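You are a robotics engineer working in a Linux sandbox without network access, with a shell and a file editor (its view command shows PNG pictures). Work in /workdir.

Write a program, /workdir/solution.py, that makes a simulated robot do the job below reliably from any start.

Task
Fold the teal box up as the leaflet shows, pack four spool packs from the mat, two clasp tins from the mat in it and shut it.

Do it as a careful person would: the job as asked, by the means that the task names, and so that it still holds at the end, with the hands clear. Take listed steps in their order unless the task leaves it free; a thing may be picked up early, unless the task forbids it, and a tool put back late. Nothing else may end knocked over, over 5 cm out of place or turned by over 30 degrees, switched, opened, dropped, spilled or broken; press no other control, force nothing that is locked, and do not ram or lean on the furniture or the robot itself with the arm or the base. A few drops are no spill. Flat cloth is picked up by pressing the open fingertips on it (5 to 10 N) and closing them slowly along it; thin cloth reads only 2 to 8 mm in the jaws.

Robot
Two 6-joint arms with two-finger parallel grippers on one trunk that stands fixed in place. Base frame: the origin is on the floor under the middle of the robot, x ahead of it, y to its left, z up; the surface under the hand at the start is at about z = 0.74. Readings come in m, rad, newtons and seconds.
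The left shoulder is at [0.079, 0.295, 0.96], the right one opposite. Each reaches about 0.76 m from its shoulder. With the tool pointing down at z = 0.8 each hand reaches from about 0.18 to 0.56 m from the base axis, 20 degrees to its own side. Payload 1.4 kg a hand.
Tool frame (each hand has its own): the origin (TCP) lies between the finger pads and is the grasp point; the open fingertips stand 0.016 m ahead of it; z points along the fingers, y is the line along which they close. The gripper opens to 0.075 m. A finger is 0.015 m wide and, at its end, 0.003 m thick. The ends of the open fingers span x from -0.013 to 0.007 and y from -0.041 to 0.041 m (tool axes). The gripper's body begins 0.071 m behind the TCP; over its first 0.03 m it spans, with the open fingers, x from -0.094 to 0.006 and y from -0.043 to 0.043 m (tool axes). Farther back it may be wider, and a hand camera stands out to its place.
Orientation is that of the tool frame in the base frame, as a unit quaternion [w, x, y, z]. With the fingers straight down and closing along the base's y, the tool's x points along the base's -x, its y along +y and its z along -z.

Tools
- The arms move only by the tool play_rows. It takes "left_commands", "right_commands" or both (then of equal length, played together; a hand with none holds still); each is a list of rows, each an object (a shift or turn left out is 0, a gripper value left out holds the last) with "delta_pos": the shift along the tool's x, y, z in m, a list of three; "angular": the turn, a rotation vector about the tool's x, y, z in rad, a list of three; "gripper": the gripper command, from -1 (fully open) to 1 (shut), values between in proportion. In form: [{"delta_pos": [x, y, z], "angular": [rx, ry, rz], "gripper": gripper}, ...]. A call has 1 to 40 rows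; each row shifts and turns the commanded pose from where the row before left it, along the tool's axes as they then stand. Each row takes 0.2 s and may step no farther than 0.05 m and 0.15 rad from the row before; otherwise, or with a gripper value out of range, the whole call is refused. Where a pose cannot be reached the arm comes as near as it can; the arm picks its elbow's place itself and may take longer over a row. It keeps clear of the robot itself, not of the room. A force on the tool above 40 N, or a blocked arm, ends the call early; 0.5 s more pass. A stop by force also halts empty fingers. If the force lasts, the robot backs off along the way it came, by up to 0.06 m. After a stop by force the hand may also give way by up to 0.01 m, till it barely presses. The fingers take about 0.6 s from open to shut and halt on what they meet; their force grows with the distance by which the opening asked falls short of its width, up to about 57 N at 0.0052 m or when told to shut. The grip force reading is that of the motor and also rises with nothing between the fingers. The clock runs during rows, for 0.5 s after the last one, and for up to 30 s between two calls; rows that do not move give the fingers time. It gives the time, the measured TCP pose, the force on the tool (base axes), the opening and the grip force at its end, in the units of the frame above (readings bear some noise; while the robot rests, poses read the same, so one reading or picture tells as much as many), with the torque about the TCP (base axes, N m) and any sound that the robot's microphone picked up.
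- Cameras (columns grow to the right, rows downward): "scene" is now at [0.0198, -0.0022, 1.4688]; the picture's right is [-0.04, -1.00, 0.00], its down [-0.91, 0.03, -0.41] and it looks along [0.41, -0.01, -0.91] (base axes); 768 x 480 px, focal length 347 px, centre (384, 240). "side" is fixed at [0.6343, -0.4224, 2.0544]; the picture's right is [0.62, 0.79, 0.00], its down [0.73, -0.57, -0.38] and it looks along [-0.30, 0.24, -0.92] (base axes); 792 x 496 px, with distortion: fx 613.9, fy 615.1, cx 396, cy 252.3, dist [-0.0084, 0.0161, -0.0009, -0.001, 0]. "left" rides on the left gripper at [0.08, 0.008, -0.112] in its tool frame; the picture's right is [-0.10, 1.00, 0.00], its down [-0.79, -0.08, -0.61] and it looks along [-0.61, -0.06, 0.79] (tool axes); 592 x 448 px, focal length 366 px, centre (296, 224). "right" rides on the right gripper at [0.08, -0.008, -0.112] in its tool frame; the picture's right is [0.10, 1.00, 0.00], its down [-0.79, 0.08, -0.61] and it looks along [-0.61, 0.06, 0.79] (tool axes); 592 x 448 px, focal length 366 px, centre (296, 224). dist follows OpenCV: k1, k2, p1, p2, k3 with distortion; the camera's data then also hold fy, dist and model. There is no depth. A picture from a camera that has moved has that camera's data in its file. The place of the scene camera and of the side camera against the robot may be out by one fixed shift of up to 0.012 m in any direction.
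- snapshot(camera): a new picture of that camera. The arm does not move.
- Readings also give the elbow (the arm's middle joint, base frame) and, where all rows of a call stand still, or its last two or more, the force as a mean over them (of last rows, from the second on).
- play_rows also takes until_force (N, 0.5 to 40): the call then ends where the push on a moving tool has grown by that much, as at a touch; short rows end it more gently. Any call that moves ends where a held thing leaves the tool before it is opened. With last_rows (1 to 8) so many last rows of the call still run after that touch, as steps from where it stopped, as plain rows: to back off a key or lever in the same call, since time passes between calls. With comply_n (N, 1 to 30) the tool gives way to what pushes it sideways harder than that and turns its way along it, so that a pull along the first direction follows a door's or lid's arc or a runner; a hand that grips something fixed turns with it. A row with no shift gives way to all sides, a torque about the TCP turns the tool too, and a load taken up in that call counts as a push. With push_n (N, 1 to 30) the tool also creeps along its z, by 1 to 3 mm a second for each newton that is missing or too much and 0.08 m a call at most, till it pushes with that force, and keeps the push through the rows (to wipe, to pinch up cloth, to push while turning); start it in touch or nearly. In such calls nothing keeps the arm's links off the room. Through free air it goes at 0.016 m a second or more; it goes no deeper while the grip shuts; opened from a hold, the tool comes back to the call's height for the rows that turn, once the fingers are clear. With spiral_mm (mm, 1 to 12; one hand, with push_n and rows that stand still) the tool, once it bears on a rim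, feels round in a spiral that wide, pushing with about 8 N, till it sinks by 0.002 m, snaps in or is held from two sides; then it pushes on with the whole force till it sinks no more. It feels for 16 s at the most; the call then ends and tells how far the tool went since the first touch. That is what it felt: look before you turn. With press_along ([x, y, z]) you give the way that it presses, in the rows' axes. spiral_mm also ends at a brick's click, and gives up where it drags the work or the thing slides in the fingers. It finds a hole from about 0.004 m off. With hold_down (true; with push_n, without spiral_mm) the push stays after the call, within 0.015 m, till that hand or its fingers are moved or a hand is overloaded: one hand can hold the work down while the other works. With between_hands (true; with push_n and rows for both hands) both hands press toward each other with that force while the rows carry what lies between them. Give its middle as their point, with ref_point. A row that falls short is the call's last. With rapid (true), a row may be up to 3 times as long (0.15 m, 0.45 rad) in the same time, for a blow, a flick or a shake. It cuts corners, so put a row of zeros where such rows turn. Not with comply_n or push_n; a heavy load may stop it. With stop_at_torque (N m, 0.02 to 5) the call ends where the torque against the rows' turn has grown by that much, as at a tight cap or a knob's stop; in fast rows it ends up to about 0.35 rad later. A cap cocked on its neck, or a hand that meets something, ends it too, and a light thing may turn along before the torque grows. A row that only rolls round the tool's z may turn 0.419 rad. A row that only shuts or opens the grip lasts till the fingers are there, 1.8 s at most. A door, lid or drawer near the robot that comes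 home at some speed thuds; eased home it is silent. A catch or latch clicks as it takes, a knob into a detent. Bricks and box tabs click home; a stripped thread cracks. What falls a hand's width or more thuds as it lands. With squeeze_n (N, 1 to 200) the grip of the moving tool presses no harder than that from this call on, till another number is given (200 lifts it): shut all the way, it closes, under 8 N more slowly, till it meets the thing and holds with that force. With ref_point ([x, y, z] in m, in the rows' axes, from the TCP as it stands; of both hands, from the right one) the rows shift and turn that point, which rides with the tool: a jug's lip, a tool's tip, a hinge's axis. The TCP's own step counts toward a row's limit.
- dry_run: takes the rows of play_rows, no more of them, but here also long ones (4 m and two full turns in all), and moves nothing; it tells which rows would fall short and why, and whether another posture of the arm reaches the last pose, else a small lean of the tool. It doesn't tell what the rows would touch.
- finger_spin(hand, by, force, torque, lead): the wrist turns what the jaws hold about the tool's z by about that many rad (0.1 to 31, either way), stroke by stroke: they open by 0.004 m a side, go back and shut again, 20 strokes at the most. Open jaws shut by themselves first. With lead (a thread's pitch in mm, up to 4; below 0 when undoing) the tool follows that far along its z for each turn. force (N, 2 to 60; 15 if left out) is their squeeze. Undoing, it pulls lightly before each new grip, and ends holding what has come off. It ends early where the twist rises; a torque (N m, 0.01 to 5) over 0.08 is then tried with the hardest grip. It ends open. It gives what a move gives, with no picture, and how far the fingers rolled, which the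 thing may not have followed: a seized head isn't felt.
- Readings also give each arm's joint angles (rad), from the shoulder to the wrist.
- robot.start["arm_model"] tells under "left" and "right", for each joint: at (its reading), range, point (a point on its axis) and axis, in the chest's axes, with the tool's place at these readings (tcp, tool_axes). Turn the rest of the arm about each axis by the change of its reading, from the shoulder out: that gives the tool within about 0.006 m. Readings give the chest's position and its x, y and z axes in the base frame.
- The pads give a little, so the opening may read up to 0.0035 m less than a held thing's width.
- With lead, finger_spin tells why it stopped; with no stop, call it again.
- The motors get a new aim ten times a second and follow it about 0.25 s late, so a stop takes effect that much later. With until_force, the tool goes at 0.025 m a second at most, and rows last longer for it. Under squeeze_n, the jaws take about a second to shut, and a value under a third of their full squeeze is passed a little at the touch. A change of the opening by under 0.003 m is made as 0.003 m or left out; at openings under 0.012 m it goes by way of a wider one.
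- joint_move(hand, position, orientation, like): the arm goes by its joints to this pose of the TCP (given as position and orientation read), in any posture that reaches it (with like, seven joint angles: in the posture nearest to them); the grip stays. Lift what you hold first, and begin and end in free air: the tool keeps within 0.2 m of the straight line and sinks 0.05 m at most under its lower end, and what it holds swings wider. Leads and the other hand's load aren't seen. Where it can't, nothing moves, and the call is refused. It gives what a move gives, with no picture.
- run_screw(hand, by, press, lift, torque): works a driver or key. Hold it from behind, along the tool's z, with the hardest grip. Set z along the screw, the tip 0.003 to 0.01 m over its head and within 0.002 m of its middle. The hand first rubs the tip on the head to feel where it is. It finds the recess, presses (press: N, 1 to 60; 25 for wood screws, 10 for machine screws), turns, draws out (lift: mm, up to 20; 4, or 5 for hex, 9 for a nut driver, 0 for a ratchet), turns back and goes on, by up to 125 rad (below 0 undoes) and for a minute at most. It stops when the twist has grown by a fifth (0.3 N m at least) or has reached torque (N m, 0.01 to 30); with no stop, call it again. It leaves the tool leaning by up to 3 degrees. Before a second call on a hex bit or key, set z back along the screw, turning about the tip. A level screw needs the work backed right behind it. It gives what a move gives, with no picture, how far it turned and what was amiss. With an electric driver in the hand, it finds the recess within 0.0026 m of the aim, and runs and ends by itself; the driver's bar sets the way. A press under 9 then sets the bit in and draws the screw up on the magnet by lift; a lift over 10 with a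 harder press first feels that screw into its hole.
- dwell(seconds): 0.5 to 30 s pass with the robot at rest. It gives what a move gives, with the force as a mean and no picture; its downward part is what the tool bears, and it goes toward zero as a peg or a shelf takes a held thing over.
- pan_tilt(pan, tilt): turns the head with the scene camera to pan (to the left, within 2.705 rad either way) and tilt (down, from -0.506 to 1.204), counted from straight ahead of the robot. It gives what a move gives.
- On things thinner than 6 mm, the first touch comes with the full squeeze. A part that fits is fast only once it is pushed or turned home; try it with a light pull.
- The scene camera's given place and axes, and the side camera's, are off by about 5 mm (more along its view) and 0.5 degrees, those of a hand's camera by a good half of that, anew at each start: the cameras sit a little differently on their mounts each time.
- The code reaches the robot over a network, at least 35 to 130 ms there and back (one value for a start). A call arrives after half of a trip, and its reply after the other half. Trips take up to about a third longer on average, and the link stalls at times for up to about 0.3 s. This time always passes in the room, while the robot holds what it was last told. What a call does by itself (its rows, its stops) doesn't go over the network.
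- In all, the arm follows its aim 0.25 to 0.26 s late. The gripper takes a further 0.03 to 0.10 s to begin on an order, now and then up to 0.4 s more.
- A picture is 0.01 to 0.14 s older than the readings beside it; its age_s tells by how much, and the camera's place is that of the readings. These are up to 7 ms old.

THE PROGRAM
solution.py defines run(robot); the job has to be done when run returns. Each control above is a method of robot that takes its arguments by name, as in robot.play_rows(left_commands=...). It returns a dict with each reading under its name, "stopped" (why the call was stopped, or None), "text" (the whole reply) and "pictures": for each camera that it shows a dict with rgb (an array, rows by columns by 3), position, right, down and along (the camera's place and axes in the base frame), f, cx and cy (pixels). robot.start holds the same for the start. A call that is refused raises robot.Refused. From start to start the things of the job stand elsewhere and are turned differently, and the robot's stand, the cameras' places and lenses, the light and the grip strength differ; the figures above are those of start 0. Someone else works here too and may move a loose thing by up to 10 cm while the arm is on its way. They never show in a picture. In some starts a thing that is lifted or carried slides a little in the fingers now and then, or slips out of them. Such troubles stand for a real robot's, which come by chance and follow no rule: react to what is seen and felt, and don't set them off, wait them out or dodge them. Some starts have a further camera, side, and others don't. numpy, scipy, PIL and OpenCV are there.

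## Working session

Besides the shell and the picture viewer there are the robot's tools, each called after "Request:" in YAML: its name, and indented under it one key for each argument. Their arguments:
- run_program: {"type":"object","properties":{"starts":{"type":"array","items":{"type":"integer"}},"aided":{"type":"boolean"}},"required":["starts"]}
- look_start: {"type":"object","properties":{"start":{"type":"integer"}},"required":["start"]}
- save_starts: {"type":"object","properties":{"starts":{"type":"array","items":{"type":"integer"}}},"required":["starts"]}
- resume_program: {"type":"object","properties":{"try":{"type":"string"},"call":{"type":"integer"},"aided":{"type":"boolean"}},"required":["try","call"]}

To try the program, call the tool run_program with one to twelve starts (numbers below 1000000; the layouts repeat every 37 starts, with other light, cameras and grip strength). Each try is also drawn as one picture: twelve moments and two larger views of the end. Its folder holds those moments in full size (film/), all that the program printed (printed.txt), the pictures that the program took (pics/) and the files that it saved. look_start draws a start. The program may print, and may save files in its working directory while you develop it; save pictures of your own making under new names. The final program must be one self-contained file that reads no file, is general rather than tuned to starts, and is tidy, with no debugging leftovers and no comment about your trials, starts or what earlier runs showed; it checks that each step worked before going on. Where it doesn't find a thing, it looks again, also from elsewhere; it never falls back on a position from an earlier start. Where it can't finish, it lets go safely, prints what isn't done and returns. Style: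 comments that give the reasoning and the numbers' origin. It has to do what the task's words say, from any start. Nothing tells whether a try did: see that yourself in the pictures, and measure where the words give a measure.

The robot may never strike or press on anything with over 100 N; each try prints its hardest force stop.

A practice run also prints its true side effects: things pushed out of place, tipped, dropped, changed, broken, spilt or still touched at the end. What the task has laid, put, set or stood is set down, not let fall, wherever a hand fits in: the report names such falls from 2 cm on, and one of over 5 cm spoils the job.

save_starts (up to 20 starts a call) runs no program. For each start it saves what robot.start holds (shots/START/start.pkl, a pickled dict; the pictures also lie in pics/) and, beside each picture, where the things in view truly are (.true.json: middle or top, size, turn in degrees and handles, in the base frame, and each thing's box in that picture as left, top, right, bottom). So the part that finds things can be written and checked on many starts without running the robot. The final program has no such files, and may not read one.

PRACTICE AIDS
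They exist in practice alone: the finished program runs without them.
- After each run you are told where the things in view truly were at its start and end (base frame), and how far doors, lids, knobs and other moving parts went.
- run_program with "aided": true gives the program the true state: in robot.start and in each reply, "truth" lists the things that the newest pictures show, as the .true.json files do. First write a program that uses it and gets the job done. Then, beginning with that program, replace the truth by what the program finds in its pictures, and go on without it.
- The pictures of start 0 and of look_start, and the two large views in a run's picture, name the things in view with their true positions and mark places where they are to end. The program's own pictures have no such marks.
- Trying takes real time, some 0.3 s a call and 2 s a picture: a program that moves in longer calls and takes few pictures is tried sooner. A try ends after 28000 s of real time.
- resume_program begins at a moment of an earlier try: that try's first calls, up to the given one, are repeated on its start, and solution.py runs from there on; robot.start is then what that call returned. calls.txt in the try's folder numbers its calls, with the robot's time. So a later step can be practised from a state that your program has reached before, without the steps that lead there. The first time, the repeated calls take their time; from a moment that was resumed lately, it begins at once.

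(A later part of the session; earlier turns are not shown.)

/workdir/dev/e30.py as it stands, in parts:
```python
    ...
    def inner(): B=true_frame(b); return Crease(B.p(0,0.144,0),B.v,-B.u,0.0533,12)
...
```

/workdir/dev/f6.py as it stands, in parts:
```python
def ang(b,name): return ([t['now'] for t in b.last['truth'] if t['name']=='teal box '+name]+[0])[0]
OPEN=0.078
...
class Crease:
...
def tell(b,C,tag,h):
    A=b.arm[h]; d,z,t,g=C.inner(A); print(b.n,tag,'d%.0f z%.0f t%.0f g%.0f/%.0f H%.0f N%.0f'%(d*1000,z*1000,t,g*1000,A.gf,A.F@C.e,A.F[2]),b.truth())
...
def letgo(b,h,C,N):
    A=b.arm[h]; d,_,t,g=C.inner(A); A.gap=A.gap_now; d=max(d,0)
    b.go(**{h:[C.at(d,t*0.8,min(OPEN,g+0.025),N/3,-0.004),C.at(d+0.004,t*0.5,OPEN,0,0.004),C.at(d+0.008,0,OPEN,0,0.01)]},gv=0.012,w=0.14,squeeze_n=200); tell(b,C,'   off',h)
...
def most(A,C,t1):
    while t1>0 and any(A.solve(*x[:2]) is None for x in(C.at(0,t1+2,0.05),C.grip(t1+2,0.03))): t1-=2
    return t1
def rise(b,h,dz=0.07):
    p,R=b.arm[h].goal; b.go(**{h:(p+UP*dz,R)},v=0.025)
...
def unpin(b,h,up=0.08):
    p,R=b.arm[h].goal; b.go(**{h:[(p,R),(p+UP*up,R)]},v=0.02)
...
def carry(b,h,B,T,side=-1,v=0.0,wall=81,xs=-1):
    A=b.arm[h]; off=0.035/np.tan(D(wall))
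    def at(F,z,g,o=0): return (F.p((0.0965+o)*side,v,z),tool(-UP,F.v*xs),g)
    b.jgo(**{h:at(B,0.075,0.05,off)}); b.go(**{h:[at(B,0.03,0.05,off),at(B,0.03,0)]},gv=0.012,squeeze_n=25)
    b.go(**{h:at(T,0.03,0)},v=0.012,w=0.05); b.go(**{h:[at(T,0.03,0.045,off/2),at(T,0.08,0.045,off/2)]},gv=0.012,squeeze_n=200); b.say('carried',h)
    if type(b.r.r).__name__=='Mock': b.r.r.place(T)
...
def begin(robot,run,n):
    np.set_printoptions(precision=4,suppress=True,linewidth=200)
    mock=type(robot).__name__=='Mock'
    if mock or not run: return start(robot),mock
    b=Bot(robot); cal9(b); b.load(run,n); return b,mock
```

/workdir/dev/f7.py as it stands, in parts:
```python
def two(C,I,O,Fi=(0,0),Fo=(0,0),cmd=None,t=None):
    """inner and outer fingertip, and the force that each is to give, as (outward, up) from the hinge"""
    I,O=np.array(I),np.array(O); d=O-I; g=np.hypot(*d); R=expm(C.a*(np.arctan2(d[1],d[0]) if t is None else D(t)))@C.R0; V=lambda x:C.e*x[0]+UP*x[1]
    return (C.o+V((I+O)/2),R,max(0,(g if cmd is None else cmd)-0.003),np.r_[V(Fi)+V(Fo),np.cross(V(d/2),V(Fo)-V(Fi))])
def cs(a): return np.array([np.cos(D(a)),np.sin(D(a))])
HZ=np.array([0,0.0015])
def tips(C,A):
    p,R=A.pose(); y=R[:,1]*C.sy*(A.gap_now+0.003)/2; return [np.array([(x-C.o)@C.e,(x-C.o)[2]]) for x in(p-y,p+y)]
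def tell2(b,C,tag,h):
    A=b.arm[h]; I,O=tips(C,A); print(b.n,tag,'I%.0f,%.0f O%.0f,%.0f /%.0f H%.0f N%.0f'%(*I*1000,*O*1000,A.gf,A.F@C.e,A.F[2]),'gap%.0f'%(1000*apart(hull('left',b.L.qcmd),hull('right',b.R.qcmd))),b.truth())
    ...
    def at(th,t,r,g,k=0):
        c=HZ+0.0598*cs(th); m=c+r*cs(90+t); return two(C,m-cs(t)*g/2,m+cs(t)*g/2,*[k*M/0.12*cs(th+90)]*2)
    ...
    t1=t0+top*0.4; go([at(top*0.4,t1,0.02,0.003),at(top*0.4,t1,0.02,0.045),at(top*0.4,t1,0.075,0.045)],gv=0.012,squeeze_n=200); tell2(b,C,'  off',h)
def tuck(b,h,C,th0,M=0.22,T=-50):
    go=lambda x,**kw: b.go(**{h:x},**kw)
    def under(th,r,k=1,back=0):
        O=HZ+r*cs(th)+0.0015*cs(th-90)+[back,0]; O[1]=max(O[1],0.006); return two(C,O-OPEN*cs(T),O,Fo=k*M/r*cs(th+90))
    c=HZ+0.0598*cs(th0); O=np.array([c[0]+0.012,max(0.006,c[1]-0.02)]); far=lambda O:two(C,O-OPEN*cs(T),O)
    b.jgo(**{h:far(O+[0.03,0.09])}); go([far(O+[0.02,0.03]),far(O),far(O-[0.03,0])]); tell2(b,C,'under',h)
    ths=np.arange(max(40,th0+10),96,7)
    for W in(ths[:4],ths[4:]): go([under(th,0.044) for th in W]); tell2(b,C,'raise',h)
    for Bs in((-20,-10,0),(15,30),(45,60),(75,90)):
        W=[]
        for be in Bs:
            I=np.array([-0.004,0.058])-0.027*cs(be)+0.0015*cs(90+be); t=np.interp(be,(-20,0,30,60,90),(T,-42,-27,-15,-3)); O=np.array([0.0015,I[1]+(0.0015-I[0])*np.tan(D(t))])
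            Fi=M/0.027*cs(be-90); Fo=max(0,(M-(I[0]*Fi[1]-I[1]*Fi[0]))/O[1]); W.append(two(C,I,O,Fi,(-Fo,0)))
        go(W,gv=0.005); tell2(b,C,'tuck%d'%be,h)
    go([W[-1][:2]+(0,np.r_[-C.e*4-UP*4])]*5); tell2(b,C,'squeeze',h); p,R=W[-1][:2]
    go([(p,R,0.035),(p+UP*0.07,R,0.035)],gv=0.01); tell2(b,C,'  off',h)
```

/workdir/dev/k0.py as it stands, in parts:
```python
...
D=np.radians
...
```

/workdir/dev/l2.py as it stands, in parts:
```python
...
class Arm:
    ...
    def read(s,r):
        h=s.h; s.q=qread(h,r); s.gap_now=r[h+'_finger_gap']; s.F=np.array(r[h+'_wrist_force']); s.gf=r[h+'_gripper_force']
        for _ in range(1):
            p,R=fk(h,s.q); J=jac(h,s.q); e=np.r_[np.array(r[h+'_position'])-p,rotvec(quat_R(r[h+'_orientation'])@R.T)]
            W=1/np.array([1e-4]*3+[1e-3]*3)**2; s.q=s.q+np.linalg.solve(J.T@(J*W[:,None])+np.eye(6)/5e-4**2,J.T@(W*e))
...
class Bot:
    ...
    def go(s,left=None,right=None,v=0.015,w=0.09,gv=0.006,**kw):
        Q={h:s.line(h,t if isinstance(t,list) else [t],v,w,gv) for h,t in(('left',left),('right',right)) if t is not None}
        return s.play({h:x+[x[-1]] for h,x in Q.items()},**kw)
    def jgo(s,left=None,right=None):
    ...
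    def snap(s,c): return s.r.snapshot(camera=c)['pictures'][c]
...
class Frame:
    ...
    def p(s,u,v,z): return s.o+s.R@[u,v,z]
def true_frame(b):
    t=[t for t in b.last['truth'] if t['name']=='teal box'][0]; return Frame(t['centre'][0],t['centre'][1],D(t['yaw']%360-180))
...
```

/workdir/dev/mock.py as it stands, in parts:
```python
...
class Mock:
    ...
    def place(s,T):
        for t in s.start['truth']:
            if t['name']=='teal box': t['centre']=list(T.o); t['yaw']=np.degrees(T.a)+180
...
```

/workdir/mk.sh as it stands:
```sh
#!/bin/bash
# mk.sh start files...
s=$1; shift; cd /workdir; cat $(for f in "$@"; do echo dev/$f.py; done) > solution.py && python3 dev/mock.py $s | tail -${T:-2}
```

Request:
resume_program:
  try: "061_start9"
  call: 165
  aided: true

```text
start 9: the program ran to its end; ended at 488 s after 26 calls; force stops 0; side effects: none; picture: runs/062_start9/film.png
truly, at the start (base frame, m): teal box middle [0.397, -0.143, 0.741], turned -173.0 degrees; spool pack middle [0.456, 0.171, 0.759], turned -85.0 degrees; teal box inside top [0.397, -0.145, 0.743], turned -173.0 degrees; spool pack middle [0.368, 0.173, 0.759], turned -96.0 degrees; spool pack middle [0.371, 0.267, 0.759], turned -87.0 degrees; spool pack middle [0.459, 0.265, 0.759], turned -93.0 degrees; clasp tin middle [0.544, 0.169, 0.756], turned -91.0 degrees; clasp tin middle [0.547, 0.263, 0.756], turned -91.0 degrees; teal box right front ear middle [0.262, -0.046, 0.741], turned to -0.0 degrees (shut 90.0, open 0.0); teal box wall top middle [0.38, -0.001, 0.741], turned to -0.0 degrees (shut 90.0, open 0.0); teal box front wall middle [0.384, -0.03, 0.741], turned to -0.0 degrees (shut 90.0, open 0.0); teal box inner wall middle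 [0.377, 0.028, 0.741], turned to -0.0 degrees (shut 90.0, open 0.0); teal box right side middle [0.275, -0.157, 0.741], turned to 0.0 degrees (shut 90.0, open 0.0); mat middle [0.457, 0.218, 0.742], turned -91.0 degrees; teal box right back ear middle [0.288, -0.269, 0.741], turned to 0.0 degrees (shut 90.0, open 0.0); teal box left front ear middle [0.506, -0.017, 0.741], turned to -0.0 degrees (shut 90.0, open 0.0)
truly, at the end (base frame, m): teal box middle [0.388, -0.144, 0.741], turned -175.0 degrees; spool pack middle [0.456, 0.171, 0.759], turned -85.0 degrees; teal box inside top [0.389, -0.145, 0.743], turned -175.0 degrees; spool pack middle [0.368, 0.173, 0.759], turned -96.0 degrees; spool pack middle [0.371, 0.267, 0.759], turned -87.0 degrees; spool pack middle [0.459, 0.265, 0.759], turned -93.0 degrees; clasp tin middle [0.544, 0.169, 0.756], turned -91.0 degrees; clasp tin middle [0.547, 0.263, 0.756], turned -91.0 degrees; teal box right lid wing middle [0.302, -0.376, 0.758], turned to 51.2 degrees (shut 90.0, open 0.0); teal box lid flap middle [0.415, -0.467, 0.742], turned to 0.3 degrees (shut 90.0, open 0.0); teal box lid middle [0.407, -0.364, 0.742], turned to -0.2 degrees (shut 90.0, open 0.0); teal box right back ear middle [0.311, -0.244, 0.778], turned to 68.4 degrees (shut 90.0, open 0.0); teal box left lid wing middle [0.504, -0.36, 0.762], turned to 75.4 degrees (shut 90.0, open 0.0); teal box back wall middle [0.398, -0.256, 0.742], turned to 0.1 degrees (shut 90.0, open 0.0); mat middle [0.457, 0.218, 0.742], turned -91.0 degrees; teal box left back ear middle [0.483, -0.233, 0.777], turned to 62.4 degrees (shut 90.0, open 0.0)
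truly, parts that move: teal box right front ear turns from 90 (shut) to 0 (open) degrees: -0 at the start, -0.8 to 149.7 on the way, 84 at the end; teal box wall top turns from 90 (shut) to 0 (open) degrees: -0 at the start, -0.9 to 7.9 on the way, 1.5 at the end; teal box front wall turns from 90 (shut) to 0 (open) degrees: -0 at the start, -0.1 to 108.3 on the way, 60.9 at the end; teal box inner wall turns from 90 (shut) to 0 (open) degrees: -0 at the start, -0 to 134.6 on the way, 75.2 at the end; teal box right side turns from 90 (shut) to 0 (open) degrees: 0 at the start, 0 to 90.5 on the way, 61.2 at the end; teal box right back ear turns from 90 (shut) to 0 (open) degrees: 0 at the start, 0 to 69 on the way, 68.4 at the end; teal box left front ear turns from 90 (shut) to 0 (open) degrees: -0 at the start, -1 to 149.7 on the way, 83.6 at the end; teal box left back ear turns from 90 (shut) to 0 (open) degrees: 55.6 at the start, 55.3 to 112 on the way, 62.4 at the end
169 carried e [ 2 -3  1] g45.3/0 F [ 0 -1 -4] [388 -143 5] iw=76 lbe=62 rbe=68 rfe=71 rs=77
172 pin e [-3 -2  5] g0.0/38 F [ 2 -1 23] [388 -143 5] lbe=62 lfe=58 ls=75 rbe=68 rfe=71 rs=77
174 grip I60,22 O66,21 /32 H3 N3 gap163 [388 -143 5] iw=75 lbe=62 lfe=58 rbe=68 rfe=71
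175 hoist I23,74 O28,75 /33 H15 N-3 gap42 [388 -143 5] fw=61 iw=37 lbe=62 lfe=75 rbe=68 rfe=78
176   off I23,90 O68,97 /0 H-0 N-5 gap73 [388 -143 5] fw=24 iw=72 lbe=62 rbe=68 rfe=71 rs=71
178 under I-15,66 O35,7 /0 H5 N4 gap159 [388 -143 5] fw=24 iw=72 lbe=62 lfe=58 rbe=68 rfe=71
179 raise I-30,96 O19,36 /0 H4 N-10 gap101 [388 -143 5] fw=64 iw=72 lbe=62 lfe=76 rbe=68 rfe=79
180 raise I-45,98 O7,39 /0 H11 N-1 gap91 [388 -143 5] fw=83 iw=68 lbe=62 lfe=92 rbe=68 rfe=88
181 tuck0 I-37,71 O-5,40 /3 H3 N6 gap165 [388 -143 5] fw=98 iw=66 lbe=62 lfe=119 rbe=68 rfe=121 wt=3
182 tuck30 I-36,67 O-7,50 /0 H14 N16 gap125 [388 -143 5] fw=99 iw=64 lbe=62 lfe=123 rbe=68 rfe=125 wt=7
183 tuck60 I-30,65 O-8,57 /9 H19 N13 gap78 [388 -144 5] fw=100 iw=70 lbe=62 lfe=125 rbe=68 rfe=126 wt=3
184 tuck90 I-26,61 O-19,60 /2 H13 N6 gap35 [388 -144 5] fw=108 iw=72 lbe=62 lfe=150 rbe=68 rfe=150 wt=5
185 squeeze I-30,61 O-27,61 /39 H7 N10 gap46 [388 -144 5] fw=108 iw=71 lbe=62 lfe=148 rbe=68 rs=63 wt=4
186   off I-23,98 O15,97 /0 H0 N-4 gap65 [388 -144 5] fw=61 iw=75 lbe=62 rbe=68 rfe=84 rs=61 wt=2
191 [388 -144 5] lbe=62 llw=75 rbe=68 rlw=51
```

```bash
cd /workdir
cat >> dev/f7.py <<'E'
def flatten(b,h,C,th0,top,tmax,first=True,N=15,H=4,hold=4,dbg=0):
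    A=b.arm[h]; go=lambda x,**kw: b.go(**{h:x},**kw); z=-0.004; out=C.L*np.cos(D(th0)); d=min(C.L-0.002,OPEN-0.006-out); g0=min(OPEN,d+out+0.012)
    if first: b.jgo(**{h:C.at(d,0,g0,0,0.025+C.L)})
    go(C.at(d,0,g0,0,0.008),v=0.01,gv=0.012); e=C.inner(A)[0]-d; go([C.at(d-e,2,g0,0,z),C.at(d-e,2,g0,N,z)],v=0.008); d=C.inner(A)[0]; tell(b,C,'down',h)
    top=min(top,tmax+np.degrees(np.arccos(max(-1,-(d*np.cos(D(tmax))-0.002)/C.L)))); W=[]
    for th in np.linspace(th0,top,int((top-th0)/7)+2):
        t=np.interp(th,(th0,max(100,th0+25)),(2,tmax)); a=D(th-t); r=C.L if th-t<90 else min(C.L,d*np.sin(D(t))/np.sin(a))
        k=min(1,(th-th0)/40); W.append(C.at(d,t,d*np.cos(D(t))+r*np.cos(a)+0.0015/max(0.5,np.sin(a))-0.002*k,N,z,H=H*k,k=1-0.5*k))
    for k in range(0,len(W),dbg or 99):
        go(W[k:k+(dbg or 99)],gv=0.008,squeeze_n=22); tell(b,C,' sweep',h)
    go([W[-1]]*int(hold/0.2)); tell(b,C,' top%.0f'%top,h); letgo(b,h,C,N); rise(b,h,C.L+0.01)
E
cat > dev/e32.py <<'E'
def run(robot):
    b,mock=begin(robot,'059',103); h='right'; A=b.R
    if mock: b.r.r.place(Frame(0.406,-0.152,0))
    def wall(s): B=true_frame(b); return Crease(B.p(0.0965*s,0,0),B.u*s,-B.v,0.053)
    def wing(s): B=true_frame(b); return Crease(B.p(0.092*s,-0.235,0),B.u*s,-B.v,0.0447)
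    for C,th,top in((lambda:wing(-1),52,170),(lambda:wing(1),76,170),(lambda:wall(1),77,166),(lambda:wall(-1),76,166)):
        tm=most(A,C(),30); print('tmax',tm); flatten(b,h,C(),th,top,tm,dbg=6)
    carry(b,h,true_frame(b),Frame(0.40,-0.19,0),wall=88)
E
T=60 ./mk.sh 9 k0 l2 f6 f7 e32 | cut -c1-100 | grep -v sweep
```

```text
tmax 30
7 down d42 z-1 t2 g78/0 H0 N0 [406 -152 0] 
11  top170 d42 z-0 t30 g12/0 H0 N0 [406 -152 0] 
12    off d50 z13 t-0 g78/0 H0 N0 [406 -152 0] 
tmax 30
16 down d43 z-1 t2 g66/0 H-0 N0 [406 -152 0] 
20  top170 d43 z0 t30 g12/0 H-0 N0 [406 -152 0] 
21    off d51 z13 t-0 g78/0 H-0 N0 [406 -152 0] 
tmax 30
25 down d51 z-1 t2 g75/0 H-0 N0 [406 -152 0] 
29  top166 d51 z0 t30 g18/0 H-0 N0 [406 -152 0] 
30    off d59 z13 t-0 g78/0 H-0 N0 [406 -152 0] 
tmax 30
34 down d51 z-1 t2 g76/0 H0 N0 [406 -152 0] 
38  top166 d52 z-0 t30 g18/0 H0 N0 [406 -152 0] 
39    off d60 z13 t-0 g78/0 H0 N0 [406 -152 0] 
44 carried e [ 0 -1  0] g45.0/0 F [0 0 0] [406 -152 0] 
calls 42
```

Request:
resume_program:
  try: "059_start9"
  call: 103
  aided: true

```text
start 9: the program ran to its end; ended at 346 s after 40 calls; force stops 0; side effects: none; picture: runs/063_start9/film.png
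truly, at the start (base frame, m): teal box middle [0.397, -0.143, 0.741], turned -173.0 degrees; spool pack middle [0.456, 0.171, 0.759], turned -85.0 degrees; teal box inside top [0.397, -0.145, 0.743], turned -173.0 degrees; spool pack middle [0.368, 0.173, 0.759], turned -96.0 degrees; spool pack middle [0.371, 0.267, 0.759], turned -87.0 degrees; spool pack middle [0.459, 0.265, 0.759], turned -93.0 degrees; clasp tin middle [0.544, 0.169, 0.756], turned -91.0 degrees; clasp tin middle [0.547, 0.263, 0.756], turned -91.0 degrees; teal box right front ear middle [0.262, -0.046, 0.741], turned to -0.0 degrees (shut 90.0, open 0.0); teal box wall top middle [0.38, -0.001, 0.741], turned to -0.0 degrees (shut 90.0, open 0.0); teal box front wall middle [0.384, -0.03, 0.741], turned to -0.0 degrees (shut 90.0, open 0.0); teal box inner wall middle [0.377, 0.028, 0.741], turned to -0.0 degrees (shut 90.0, open 0.0); teal box right side middle [0.275, -0.157, 0.741], turned to 0.0 degrees (shut 90.0, open 0.0); mat middle [0.457, 0.218, 0.742], turned -91.0 degrees; teal box right back ear middle [0.288, -0.269, 0.741], turned to 0.0 degrees (shut 90.0, open 0.0); teal box left front ear middle [0.506, -0.017, 0.741], turned to -0.0 degrees (shut 90.0, open 0.0)
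truly, at the end (base frame, m): teal box middle [0.397, -0.189, 0.742], turned 179.0 degrees; spool pack middle [0.456, 0.171, 0.759], turned -85.0 degrees; teal box inside top [0.397, -0.191, 0.743], turned 179.0 degrees; spool pack middle [0.368, 0.173, 0.759], turned -96.0 degrees; spool pack middle [0.371, 0.267, 0.759], turned -87.0 degrees; spool pack middle [0.459, 0.265, 0.759], turned -93.0 degrees; clasp tin middle [0.544, 0.169, 0.756], turned -91.0 degrees; clasp tin middle [0.547, 0.263, 0.756], turned -91.0 degrees; teal box right side middle [0.296, -0.188, 0.768], turned to 80.9 degrees (shut 90.0, open 0.0); teal box right back ear middle [0.295, -0.3, 0.768], turned to -0.3 degrees (shut 90.0, open 0.0); teal box right front ear middle [0.297, -0.075, 0.768], turned to -0.3 degrees (shut 90.0, open 0.0); teal box back wall middle [0.395, -0.302, 0.742], turned to -0.1 degrees (shut 90.0, open 0.0); teal box front wall middle [0.398, -0.076, 0.742], turned to 0.2 degrees (shut 90.0, open 0.0); teal box wall top middle [0.399, -0.046, 0.742], turned to -0.1 degrees (shut 90.0, open 0.0); teal box left side middle [0.498, -0.19, 0.768], turned to 79.4 degrees (shut 90.0, open 0.0); teal box inner wall middle [0.399, -0.016, 0.742], turned to -0.1 degrees (shut 90.0, open 0.0)
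truly, parts that move: teal box right front ear turns from 90 (shut) to 0 (open) degrees: -0 at the start, -6.7 to -0 on the way, -0.3 at the end; teal box wall top turns from 90 (shut) to 0 (open) degrees: -0 at the start, -0.1 to -0 on the way, -0.1 at the end; teal box front wall turns from 90 (shut) to 0 (open) degrees: -0 at the start, -0 to 0.5 on the way, 0.2 at the end; teal box inner wall turns from 90 (shut) to 0 (open) degrees: -0 at the start, -0.1 to -0 on the way, -0.1 at the end; teal box right side turns from 90 (shut) to 0 (open) degrees: 0 at the start, 0 to 137.9 on the way, 80.9 at the end; teal box right back ear turns from 90 (shut) to 0 (open) degrees: 0 at the start, -6.6 to 0 on the way, -0.3 at the end; teal box left front ear turns from 90 (shut) to 0 (open) degrees: -0 at the start, -2.5 to -0 on the way, -1.2 at the end; teal box right lid wing turns from 90 (shut) to 0 (open) degrees: 51.7 at the start, 51.7 to 158.8 on the way, 92.5 at the end
tmax 30
106 down d44 z3 t4 g78/0 H4 N20 [407 -153 0] llw=76 rlw=52 rs=76
107  sweep d41 z3 t23 g59/0 H11 N17 [407 -153 0] llw=76 rlw=86 rs=76
108  sweep d40 z4 t31 g34/0 H13 N18 [407 -153 0] llw=76 rlw=125 rs=76
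109  sweep d37 z5 t32 g16/19 H12 N16 [407 -153 0] llw=76 rlw=159 rs=76
110  top170 d37 z5 t33 g16/18 H11 N17 [407 -153 0] llw=76 rlw=159 rs=76
111    off d40 z12 t1 g78/0 H-6 N-3 [407 -153 0] llw=76 rlw=93 rs=76
tmax 30
115 down d46 z3 t1 g66/0 H6 N16 [407 -153 0] llw=76 ls=76 rlw=93
116  sweep d43 z4 t31 g47/0 H6 N6 [407 -153 0] llw=114 ls=76 rlw=93
117  sweep d44 z3 t31 g27/1 H7 N6 [402 -150 -2] llw=128 ls=76 rlw=93
118  sweep d45 z3 t31 g13/2 H6 N5 [395 -147 -5] llw=124 ls=76 rlw=92
119  top170 d45 z3 t31 g13/2 H6 N7 [395 -147 -5] llw=124 ls=76 rlw=92
120    off d51 z15 t1 g78/0 H-11 N1 [396 -149 -4] llw=75 ls=76 rlw=92
tmax 30
124 down d57 z3 t1 g75/1 H7 N14 [396 -149 -4] ls=76 rs=75
125  sweep d56 z5 t31 g58/0 H8 N10 [394 -148 -4] ls=110 rs=75
126  sweep d55 z5 t32 g31/2 H8 N9 [381 -149 -3] lbe=-2 lfe=-2 ls=136 rs=75
127  sweep d54 z6 t31 g20/4 H8 N9 [367 -149 -1] lbe=-2 lfe=-2 ls=136 rs=75
128  top166 d54 z6 t31 g20/4 H8 N9 [367 -149 -2] lbe=-2 lfe=-2 ls=136 rs=75
129    off d59 z18 t1 g78/0 H-9 N3 [367 -149 -2] ls=80 rs=75
tmax 30
133 down d58 z4 t2 g77/0 H4 N19 [367 -149 -2] ls=80 rs=75
134  sweep d54 z4 t31 g59/0 H13 N17 [366 -149 -1] ls=80 rs=111
135  sweep d49 z4 t32 g32/3 H12 N16 [373 -150 -2] ls=80 rbe=-7 rfe=-7 rs=138
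136  sweep d47 z5 t32 g21/4 H13 N17 [387 -154 -4] ls=80 rbe=-7 rfe=-7 rs=138
137  top166 d47 z5 t32 g20/4 H12 N16 [389 -154 -4] ls=80 rbe=-7 rfe=-7 rs=138
138    off d52 z12 t1 g78/0 H-6 N-4 [389 -155 -4] ls=80 rs=81
143 carried e [ 0 -2  3] g45.1/0 F [ 0  1 -4] [397 -189 -1] ls=79 rs=81
```

```bash
cd /workdir
cat dev/m0.py; cat dev/mon.py; ls runs/062_start9/film runs/062_start9/pics
```

```text
exec(open('/workdir/dev/k0.py').read())
np.set_printoptions(precision=4,suppress=True,linewidth=200)
HALF=np.array([(0.0355,0.1973),(0.038,0.2002),(0.069,0.2002),(0.071,0.1973),(0.0906,0.1973),(0.0935,0.1463),(0.0935,0.1400),(0.098,0.1400),(0.098,0.092),(0.0965,0.0845),(0.0995,0.0845),(0.0995,0.1424),(0.1375,0.1424),(0.1475,0.124),(0.1475,0.0835),(0.1495,0.0835),
 (0.1495,-0.0835),(0.1475,-0.0835),(0.1475,-0.124),(0.1375,-0.1424),(0.0995,-0.1424),(0.0995,-0.0845),(0.0965,-0.0845),(0.0965,-0.14),(0.093,-0.14),(0.093,-0.146),(0.101,-0.1474),(0.110,-0.153),(0.1194,-0.164),(0.1367,-0.1946),(0.1367,-0.2778),(0.093,-0.295),(0.093,-0.303),(0.0876,-0.303),(0.0757,-0.3473)])
OUT=np.vstack([HALF,HALF[::-1]*[-1,1]])
SLOTS=[np.array([(s*0.035,0.0772),(s*0.0715,0.0772),(s*0.0715,0.082),(s*0.035,0.082)])[::-s] for s in (1,-1)]
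def cam_R(c): return np.array([c['right'],c['down'],c['along']]).T
def project(c,P,R=None,t=None):
    R=cam_R(c) if R is None else R; t=c['position'] if t is None else t
    X=(P-t)@R; z=np.maximum(X[...,2],1e-3); return np.stack([c['cx']-0.5+c['f']*X[...,0]/z,c['cy']-0.5+c['f']*X[...,1]/z],-1)
def tealness(rgb):
    a=rgb.astype(np.float32); return (a[...,1]+a[...,2])/2-a[...,0]
def toworld(uv,pose,z=0.743):
    c,s=np.cos(pose[2]),np.sin(pose[2]); return np.c_[pose[0]+c*uv[:,0]-s*uv[:,1],pose[1]+s*uv[:,0]+c*uv[:,1],np.full(len(uv),z)]
def samples(polys,step=0.004):
    P=[];N=[];I=[]
    for k,poly in enumerate(polys):
        for i in range(len(poly)):
            a,b=poly[i],poly[(i+1)%len(poly)]; L=np.linalg.norm(b-a); n=int(L/step)
            for j in range(n):
                P.append(a+(b-a)*(j+.5)/n); d=(b-a)/L; N.append([-d[1],d[0]]); I.append((k,i))
    return np.array(P),np.array(N),np.array(I)
def search(T,V,px,nrm,rng,thr=8):
    s=np.arange(-rng-3,rng+3.01,0.5); X=px[:,None]+nrm[:,None]*s[None,:,None]; X=X.astype(np.float32)
    t=cv2.remap(T,X[...,0],X[...,1],cv2.INTER_LINEAR,borderValue=np.nan); v=cv2.remap(V,X[...,0],X[...,1],cv2.INTER_LINEAR)
    g=np.nan_to_num(t[:,4:-8]-t[:,8:-4],nan=0); g=np.where(v[:,12:]>0,g,0); ss=s[6:-6]
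    k=np.argmax(g*np.exp(-(ss/rng)**2*0.5),1).clip(1,len(ss)-2); i=np.arange(len(k)); a,b,c=g[i,k-1],g[i,k],g[i,k+1]
    off=ss[k]+0.5*np.clip(0.5*(a-c)/np.minimum(a-2*b+c,-1e-6),-1,1)
    return off,b>thr
def fitcam(c,pose,P2,N2,R=None,t=None,ranges=(40,40,25,15,8,4,3,3)):
    T=cv2.GaussianBlur(tealness(c['rgb']),(0,0),0.7); V=((c['rgb'][...,0]>95)|(T>15)).astype(np.float32)
    R=cam_R(c) if R is None else R; u,_,vt=np.linalg.svd(R); R=u@vt; t=c['position'].copy() if t is None else t
    P=toworld(P2,pose); Pn=toworld(P2+N2*1e-4,pose); Pt=toworld(P2+N2[:,::-1]*[1,-1]*1e-4,pose); x=np.zeros(6); R0,t0=R,t
    for rg in ranges:
        px=project(c,P,R,t); tn=project(c,Pt,R,t)-px; n=tn[:,::-1]*[1,-1]; n/=np.linalg.norm(n,axis=1)[:,None]; n*=np.sign(((project(c,Pn,R,t)-px)*n).sum(1))[:,None]
        off,ok=search(T,V,px.clip(-1000,2000),n,rg); ok&=((P-t)@R)[:,2]>0.02
        tg=px+n*off[:,None]
        for it in range(5):
            f=lambda x:((project(c,P,R0@expm(x[:3]),t0+x[3:])-tg)*n).sum(1)
            r=f(x); J=np.array([(f(x+np.eye(6)[i]*1e-5)-r)/1e-5 for i in range(6)]).T
            sg=max(0.5,rg/4); w=ok/(1+(r/sg)**2)/sg**2*0.2; L=np.diag(1/np.array([.06]*3+[.015]*3)**2)
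            Hh=J.T@(J*w[:,None])+L; x=x-np.linalg.solve(Hh,J.T@(w*r)+L@x)
        R,t=R0@expm(x[:3]),t0+x[3:]
    r=f(x); return R,t,r,ok,np.linalg.inv(Hh),tg
import sys,glob,cv2,numpy as np
# usage: mon.py run cam(s) [first last] [cols] -> view/a.png
run=glob.glob(f'/workdir/runs/{sys.argv[1]}*')[0]; cams=sys.argv[2].split(',')
a,b=(int(sys.argv[3]),int(sys.argv[4])) if len(sys.argv)>4 else (1,9999); cols=int(sys.argv[5]) if len(sys.argv)>5 else 3
fs=[f for f in sorted(glob.glob(run+'/pics/*.png')) if f.split('_')[-1][:-4] in cams and a<=int(f.split('/')[-1].split('_')[0])<=b]
w=min(592,1776//cols); h=int(w*448/592); ims=[]
for f in fs:
    im=cv2.imread(f)
    if 'scene' in f: im=im[110:362,218:551]
    if 'side' in f: im=im[150:440,240:623]
    im=cv2.resize(im,(w,h),interpolation=cv2.INTER_CUBIC if im.shape[1]<w else cv2.INTER_AREA); cv2.putText(im,f.split('/')[-1][:-4],(3,16),0,0.55,(0,255,255),2); ims.append(im)
while len(ims)%cols: ims.append(ims[0]*0)
cv2.imwrite('/workdir/view/a.png',np.vstack([np.hstack(ims[i:i+cols]) for i in range(0,len(ims),cols)])); print(len(fs))
runs/062_start9/film:
00_291s.png
01_308s.png
02_326s.png
03_345s.png
04_364s.png
05_387s.png
06_408s.png
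07_433s.png
08_459s.png
09_487s.png
10_487s.png
11_488s.png

runs/062_start9/pics:
240_scene.json
240_scene.png
241_side.json
241_side.png
```

View /workdir/runs/062_start9/film.png

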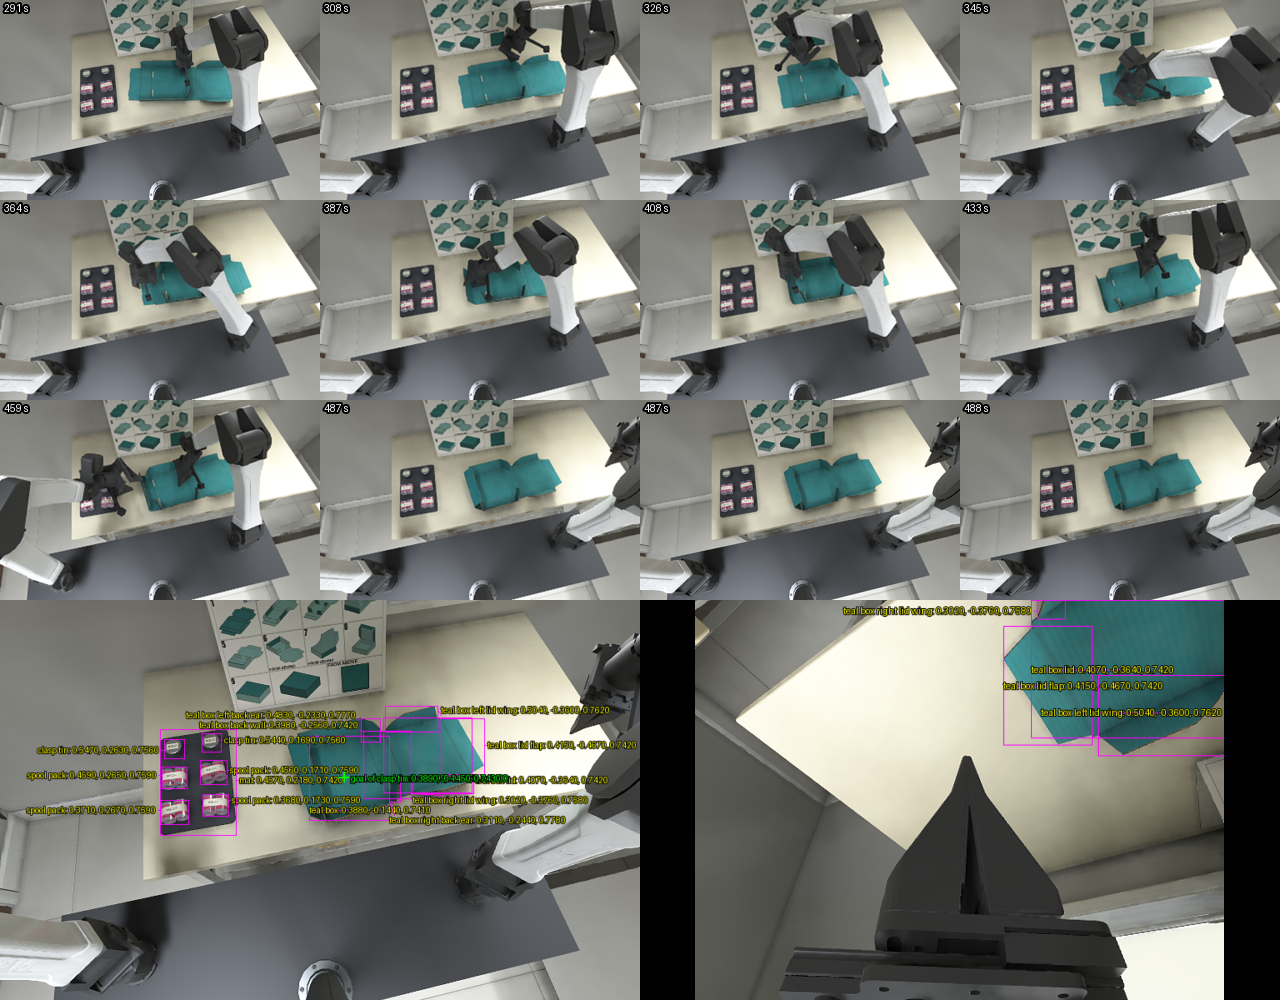

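```bash
cd /workdir; python3 - <<'E'
s=open('dev/f7.py').read()
a=s.index('def tuck'); z=s.index('def flatten')
s=s[:a]+'''def tuck(b,h,C,th0,M=0.22,T=-50,rest=75,FW=84,Lf=0.0598):
    A=b.arm[h]; go=lambda x,**kw: b.go(**{h:x},**kw)
    def under(th,r,k=1,dF=0):
        O=HZ+r*cs(th)+0.0015*cs(th-90); return two(C,O-OPEN*cs(T),O,Fo=k*M/r*cs(th+90)+dF)
    c=HZ+Lf*cs(th0); O=np.array([c[0]+0.012,max(0.006,c[1]-0.02)]); far=lambda O:two(C,O-OPEN*cs(T),O)
    b.jgo(**{h:far(O+[0.03,0.09])}); go([far(O+[0.02,0.03]),far(O),far(O-[0.03,0])]); tell2(b,C,'under',h)
    go([under(th,0.044) for th in np.linspace(max(40,th0+10),FW,7)]); tell2(b,C,'raise',h); dF=np.zeros(2)
    for Bs in((100,),(90,),(80,),(68,),(55,),(40,),(25,),(12,),(2,)):
        W=[]
        for al in Bs:
            be=FW-al; top=HZ+(Lf-0.003*(al<30))*cs(FW)+0.0015*(al<30)*cs(FW+90); I=top-0.030*cs(be)+0.0015*cs(90+be); t=np.interp(be,(-20,0,30,60,90),(T,-42,-27,-14,-3))
            n=cs(FW-90); O=I+cs(t)*((HZ-I)@n+0.0015)/(cs(t)@n)
            Fi=M*np.clip((180-al-rest)/60,0,1)/0.030*cs(be-90); Fo=max(0,(M-(I[0]*Fi[1]-I[1]*Fi[0]))/O[1]); W.append(two(C,I,O,Fi,-Fo*n+dF))
        go(W,gv=0.007); tell2(b,C,'tuck%d (%.0f,%.0f %.0f,%.0f) dF%s'%(al,*I*1000,*O*1000,dF.round(1)),h)
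        I1,O1=tips(C,A); dF=dF+[0.12,0.2]*((I+O)-(I1+O1))/2*1000; dF=dF.clip(-5,5)
    go([W[-1][:2]+(0,np.r_[-C.e*4-UP*4])]*5); tell2(b,C,'squeeze',h); p,R=W[-1][:2]; b.snap(h)
    go([(p,R,0.035),(p+UP*0.07,R,0.035)],gv=0.01); tell2(b,C,'  off',h); b.snap(h)
'''+s[z:]
open('dev/f7.py','w').write(s)
E
cat > dev/e31.py <<'E'
def run(robot):
    b,mock=begin(robot,'062',176)
    if mock: b.r.r.place(Frame(0.388,-0.143,D(5)))
    def front(): B=true_frame(b); return Crease(B.p(0,0.0865,0),B.v,-B.u,0.0598,20)
    tuck(b,'left',front(),ang(b,'front wall') or 22)
E
T=60 ./mk.sh 9 k0 l2 f6 f7 e31 | cut -c1-100
```

```text
6 under I-13,65 O37,6 /0 H1 N0 gap438 [388 -143 5] 
7 raise I-45,104 O6,45 /0 H1 N0 gap422 [388 -143 5] 
8 tuck100 (-22,71 6,40) dF[0. 0.] I-21,71 O6,39 /0 H1 N0 gap428 [388 -143 5] 
9 tuck90 (-23,66 5,37) dF[-0.1  0. ] I-24,66 O5,38 /0 H1 N0 gap420 [388 -143 5] 
10 tuck80 (-24,60 5,36) dF[-0.  0.] I-24,60 O4,36 /0 H1 N0 gap412 [388 -143 5] 
11 tuck68 (-23,54 5,35) dF[0.1 0. ] I-24,54 O5,35 /0 H1 N0 gap399 [388 -143 5] 
12 tuck55 (-21,48 5,34) dF[0.1 0.1] I-21,47 O4,34 /0 H1 N0 gap383 [388 -143 5] 
13 tuck40 (-16,41 5,33) dF[0.2 0.2] I-17,41 O4,33 /0 H1 N0 gap366 [388 -143 5] 
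14 tuck25 (-12,33 4,29) dF[0.3 0.2] I-13,33 O4,29 /0 H1 N0 gap352 [388 -143 5] 
15 tuck12 (-6,30 4,28) dF[0.3 0.3] I-7,30 O4,28 /0 H1 N0 gap341 [388 -143 5] 
16 tuck2 (-1,29 4,28) dF[0.4 0.4] I-2,28 O4,28 /0 H1 N0 gap334 [388 -143 5] 
17 squeeze I-0,28 O3,28 /0 H1 N0 gap334 [388 -143 5] 
19   off I-18,100 O20,97 /0 H1 N0 gap307 [388 -143 5] 
calls 16
```

Request:
resume_program:
  try: "062_start9"
  call: 176
  aided: true

```text
start 9: the program ran to its end; ended at 480 s after 16 calls; force stops 0; side effects: order box is still touched; picture: runs/064_start9/film.png
truly, at the start (base frame, m): teal box middle [0.397, -0.143, 0.741], turned -173.0 degrees; spool pack middle [0.456, 0.171, 0.759], turned -85.0 degrees; teal box inside top [0.397, -0.145, 0.743], turned -173.0 degrees; spool pack middle [0.368, 0.173, 0.759], turned -96.0 degrees; spool pack middle [0.371, 0.267, 0.759], turned -87.0 degrees; spool pack middle [0.459, 0.265, 0.759], turned -93.0 degrees; clasp tin middle [0.544, 0.169, 0.756], turned -91.0 degrees; clasp tin middle [0.547, 0.263, 0.756], turned -91.0 degrees; teal box right front ear middle [0.262, -0.046, 0.741], turned to -0.0 degrees (shut 90.0, open 0.0); teal box wall top middle [0.38, -0.001, 0.741], turned to -0.0 degrees (shut 90.0, open 0.0); teal box front wall middle [0.384, -0.03, 0.741], turned to -0.0 degrees (shut 90.0, open 0.0); teal box inner wall middle [0.377, 0.028, 0.741], turned to -0.0 degrees (shut 90.0, open 0.0); teal box right side middle [0.275, -0.157, 0.741], turned to 0.0 degrees (shut 90.0, open 0.0); mat middle [0.457, 0.218, 0.742], turned -91.0 degrees; teal box right back ear middle [0.288, -0.269, 0.741], turned to 0.0 degrees (shut 90.0, open 0.0); teal box left front ear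 middle [0.506, -0.017, 0.741], turned to -0.0 degrees (shut 90.0, open 0.0)
truly, at the end (base frame, m): teal box middle [0.389, -0.144, 0.741], turned -175.0 degrees; spool pack middle [0.456, 0.171, 0.759], turned -85.0 degrees; teal box inside top [0.389, -0.145, 0.743], turned -175.0 degrees; spool pack middle [0.368, 0.173, 0.759], turned -96.0 degrees; spool pack middle [0.371, 0.267, 0.759], turned -87.0 degrees; spool pack middle [0.459, 0.265, 0.759], turned -93.0 degrees; clasp tin middle [0.544, 0.169, 0.756], turned -91.0 degrees; clasp tin middle [0.547, 0.263, 0.756], turned -91.0 degrees; teal box inner wall middle [0.381, -0.045, 0.811], turned to 75.2 degrees (shut 90.0, open 0.0); teal box wall top middle [0.379, -0.028, 0.79], turned to 1.5 degrees (shut 90.0, open 0.0); teal box back wall middle [0.398, -0.256, 0.742], turned to 0.2 degrees (shut 90.0, open 0.0); teal box front wall middle [0.38, -0.043, 0.764], turned to 58.8 degrees (shut 90.0, open 0.0); teal box right back ear middle [0.314, -0.244, 0.777], turned to 68.4 degrees (shut 90.0, open 0.0); teal box right front ear middle [0.3, -0.062, 0.778], turned to 78.9 degrees (shut 90.0, open 0.0); teal box left back ear middle [0.48, -0.233, 0.776], turned to 62.4 degrees (shut 90.0, open 0.0); teal box right side middle [0.281, -0.152, 0.766], turned to 65.5 degrees (shut 90.0, open 0.0)
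truly, parts that move: teal box right front ear turns from 90 (shut) to 0 (open) degrees: -0 at the start, -0 to 138.3 on the way, 78.9 at the end; teal box wall top turns from 90 (shut) to 0 (open) degrees: -0 at the start, -2 to 5.3 on the way, 1.5 at the end; teal box front wall turns from 90 (shut) to 0 (open) degrees: -0 at the start, -0 to 103.2 on the way, 58.8 at the end; teal box inner wall turns from 90 (shut) to 0 (open) degrees: -0 at the start, -0 to 76 on the way, 75.2 at the end; teal box right side turns from 90 (shut) to 0 (open) degrees: 0 at the start, 0 to 89.6 on the way, 65.5 at the end; teal box right back ear turns from 90 (shut) to 0 (open) degrees: 0 at the start, 0 to 68.5 on the way, 68.4 at the end; teal box left front ear turns from 90 (shut) to 0 (open) degrees: -0 at the start, -0 to 137.9 on the way, 137.9 at the end; teal box right lid wing turns from 90 (shut) to 0 (open) degrees: 51.3 at the start, 51.3 to 51.3 on the way, 51.3 at the end
178 under I-17,69 O33,9 /0 H6 N4 gap159 [388 -143 5] fw=27 iw=72 lbe=62 lfe=58 rbe=68 rfe=71
179 raise I-43,97 O8,38 /0 H10 N-1 gap93 [388 -143 5] fw=82 iw=69 lbe=62 lfe=91 rbe=68 rfe=86
180 tuck100 (-22,71 6,40) dF[0. 0.] I-29,83 O-2,50 /1 H3 N6 gap120 [388 -143 5] fw=94 iw=62 lbe=62 lfe=107 rbe=68 rfe=103 wt=-2
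181 tuck90 (-23,66 5,37) dF[ 0.8 -2.3] I-31,75 O-3,47 /2 H5 N1 gap126 [388 -143 5] fw=95 iw=62 lbe=62 lfe=108 rbe=68 rfe=105
182 tuck80 (-24,60 5,36) dF[ 1.8 -4.2] I-32,73 O-4,48 /2 H5 N4 gap153 [388 -143 5] fw=96 iw=64 lbe=62 lfe=112 rbe=68 rfe=108
183 tuck68 (-23,54 5,35) dF[ 2.8 -5. ] I-34,70 O-6,49 /4 H7 N12 gap157 [388 -143 5] fw=98 iw=66 lbe=62 lfe=117 rbe=68 rfe=120 wt=2
184 tuck55 (-21,48 5,34) dF[ 4.1 -5. ] I-33,68 O-7,53 /3 H9 N16 gap140 [388 -143 5] fw=98 iw=67 lbe=62 lfe=119 rbe=68 rfe=120 wt=3
185 tuck40 (-16,41 5,33) dF[ 5. -5.] I-31,66 O-9,56 /10 H10 N16 gap119 [388 -143 5] fw=99 iw=68 lbe=62 lfe=121 rbe=68 rfe=122 wt=2
186 tuck25 (-12,33 4,29) dF[ 5. -5.] I-27,65 O-9,59 /7 H12 N16 gap92 [388 -143 5] fw=99 iw=69 lbe=62 lfe=122 rbe=68 rfe=123 wt=3
187 tuck12 (-6,30 4,28) dF[ 5. -5.] I-22,63 O-10,61 /8 H13 N16 gap76 [388 -143 5] fw=101 iw=68 lbe=62 lfe=129 rbe=68 rfe=132 wt=5
188 tuck2 (-1,29 4,28) dF[ 5. -5.] I-20,63 O-14,62 /5 H13 N14 gap63 [389 -144 5] fw=102 iw=68 lbe=62 lfe=132 rbe=68 rfe=133 wt=5
189 squeeze I-20,63 O-17,62 /41 H11 N13 gap60 [389 -144 5] fw=103 iw=68 lbe=62 lfe=138 rbe=68 rfe=138 wt=5
191   off I-20,96 O18,92 /0 H-0 N-4 gap78 [389 -144 5] fw=59 iw=75 lbe=62 rbe=68 rfe=79 rs=66
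```

```bash
cd /workdir
cat >> dev/f7.py <<'E'
def brace(b,h,C,N=16,d=0.055):
    go=lambda x,**kw: b.go(**{h:x},**kw); A=b.arm[h]
    b.jgo(**{h:C.at(d-0.004,0,OPEN,0,0.085)}); go(C.at(d-0.004,0,OPEN,0,0.008),v=0.012); go([C.at(d-0.004,3,OPEN,0,-0.004),C.at(d-0.004,3,OPEN,N,-0.004)],v=0.008)
    d,_,t,_=C.inner(A); go(C.at(d,3,d+0.003,N,-0.004)); tell(b,C,'brace',h)
E
sed -i 's/FW=84/FW=89/; s/dF=dF+\[0.12,0.2\]/dF=dF+[0.0,0.2]/' dev/f7.py
cat > dev/e31.py <<'E'
def run(robot):
    b,mock=begin(robot,'062',176)
    if mock: b.r.r.place(Frame(0.388,-0.143,D(5)))
    else: unpin(b,'right')
    def front(): B=true_frame(b); return Crease(B.p(0,0.0865,0),B.v,-B.u,0.0598,20)
    B=true_frame(b); brace(b,'right',Crease(B.p(-0.0965,-0.01,0),-B.u,-B.v,0.053,20))
    tuck(b,'left',front(),ang(b,'front wall') or 22)
E
T=60 ./mk.sh 9 k0 l2 f6 f7 e31 | cut -c1-100
```

```text
8 brace d51 z-1 t3 g54/0 H1 N0 [388 -143 5] 
10 under I-13,65 O37,6 /0 H1 N0 gap105 [388 -143 5] 
11 raise I-49,105 O2,45 /0 H1 N0 gap59 [388 -143 5] 
12 tuck100 (-28,68 2,37) dF[0. 0.] I-28,68 O3,36 /0 H1 N0 gap78 [388 -143 5] 
13 tuck90 (-29,63 2,35) dF[0.  0.1] I-30,63 O1,35 /0 H1 N0 gap77 [388 -143 5] 
14 tuck80 (-29,58 2,34) dF[0.  0.1] I-29,58 O1,34 /0 H1 N0 gap77 [388 -143 5] 
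15 tuck68 (-28,52 2,34) dF[0.  0.2] I-28,52 O2,33 /0 H1 N0 gap76 [388 -143 5] 
16 tuck55 (-25,46 2,33) dF[0.  0.2] I-25,45 O2,33 /0 H1 N0 gap61 [388 -143 5] 
17 tuck40 (-20,40 2,32) dF[0.  0.3] I-20,39 O2,32 /0 H1 N0 gap43 [388 -143 5] 
18 tuck25 (-15,32 2,28) dF[0.  0.4] I-15,32 O1,28 /0 H1 N0 gap26 [388 -143 5] 
19 tuck12 (-9,29 2,28) dF[0.  0.5] I-9,29 O1,28 /0 H1 N0 gap14 [388 -143 5] 
20 tuck2 (-4,28 2,28) dF[0.  0.5] I-4,28 O1,28 /0 H1 N0 gap6 [388 -143 5] 
21 squeeze I-3,28 O0,28 /0 H1 N0 gap6 [388 -143 5] 
23   off I-20,100 O18,97 /0 H1 N0 gap14 [388 -143 5] 
calls 20
```

```bash
cd /workdir; sed -i 's/B.p(-0.0965,-0.01,0)/B.p(-0.0965,-0.035,0)/; s/-B.v,0.053,20/-B.v,0.053,24/' dev/e31.py; T=60 ./mk.sh 9 k0 l2 f6 f7 e31 | cut -c1-100 | tail -4
```

```text
20 tuck2 (-4,28 2,28) dF[0.  0.5] I-4,28 O1,28 /0 H1 N0 gap37 [388 -143 5] 
21 squeeze I-3,28 O0,28 /0 H1 N0 gap37 [388 -143 5] 
23   off I-20,100 O18,97 /0 H1 N0 gap44 [388 -143 5] 
calls 20
```

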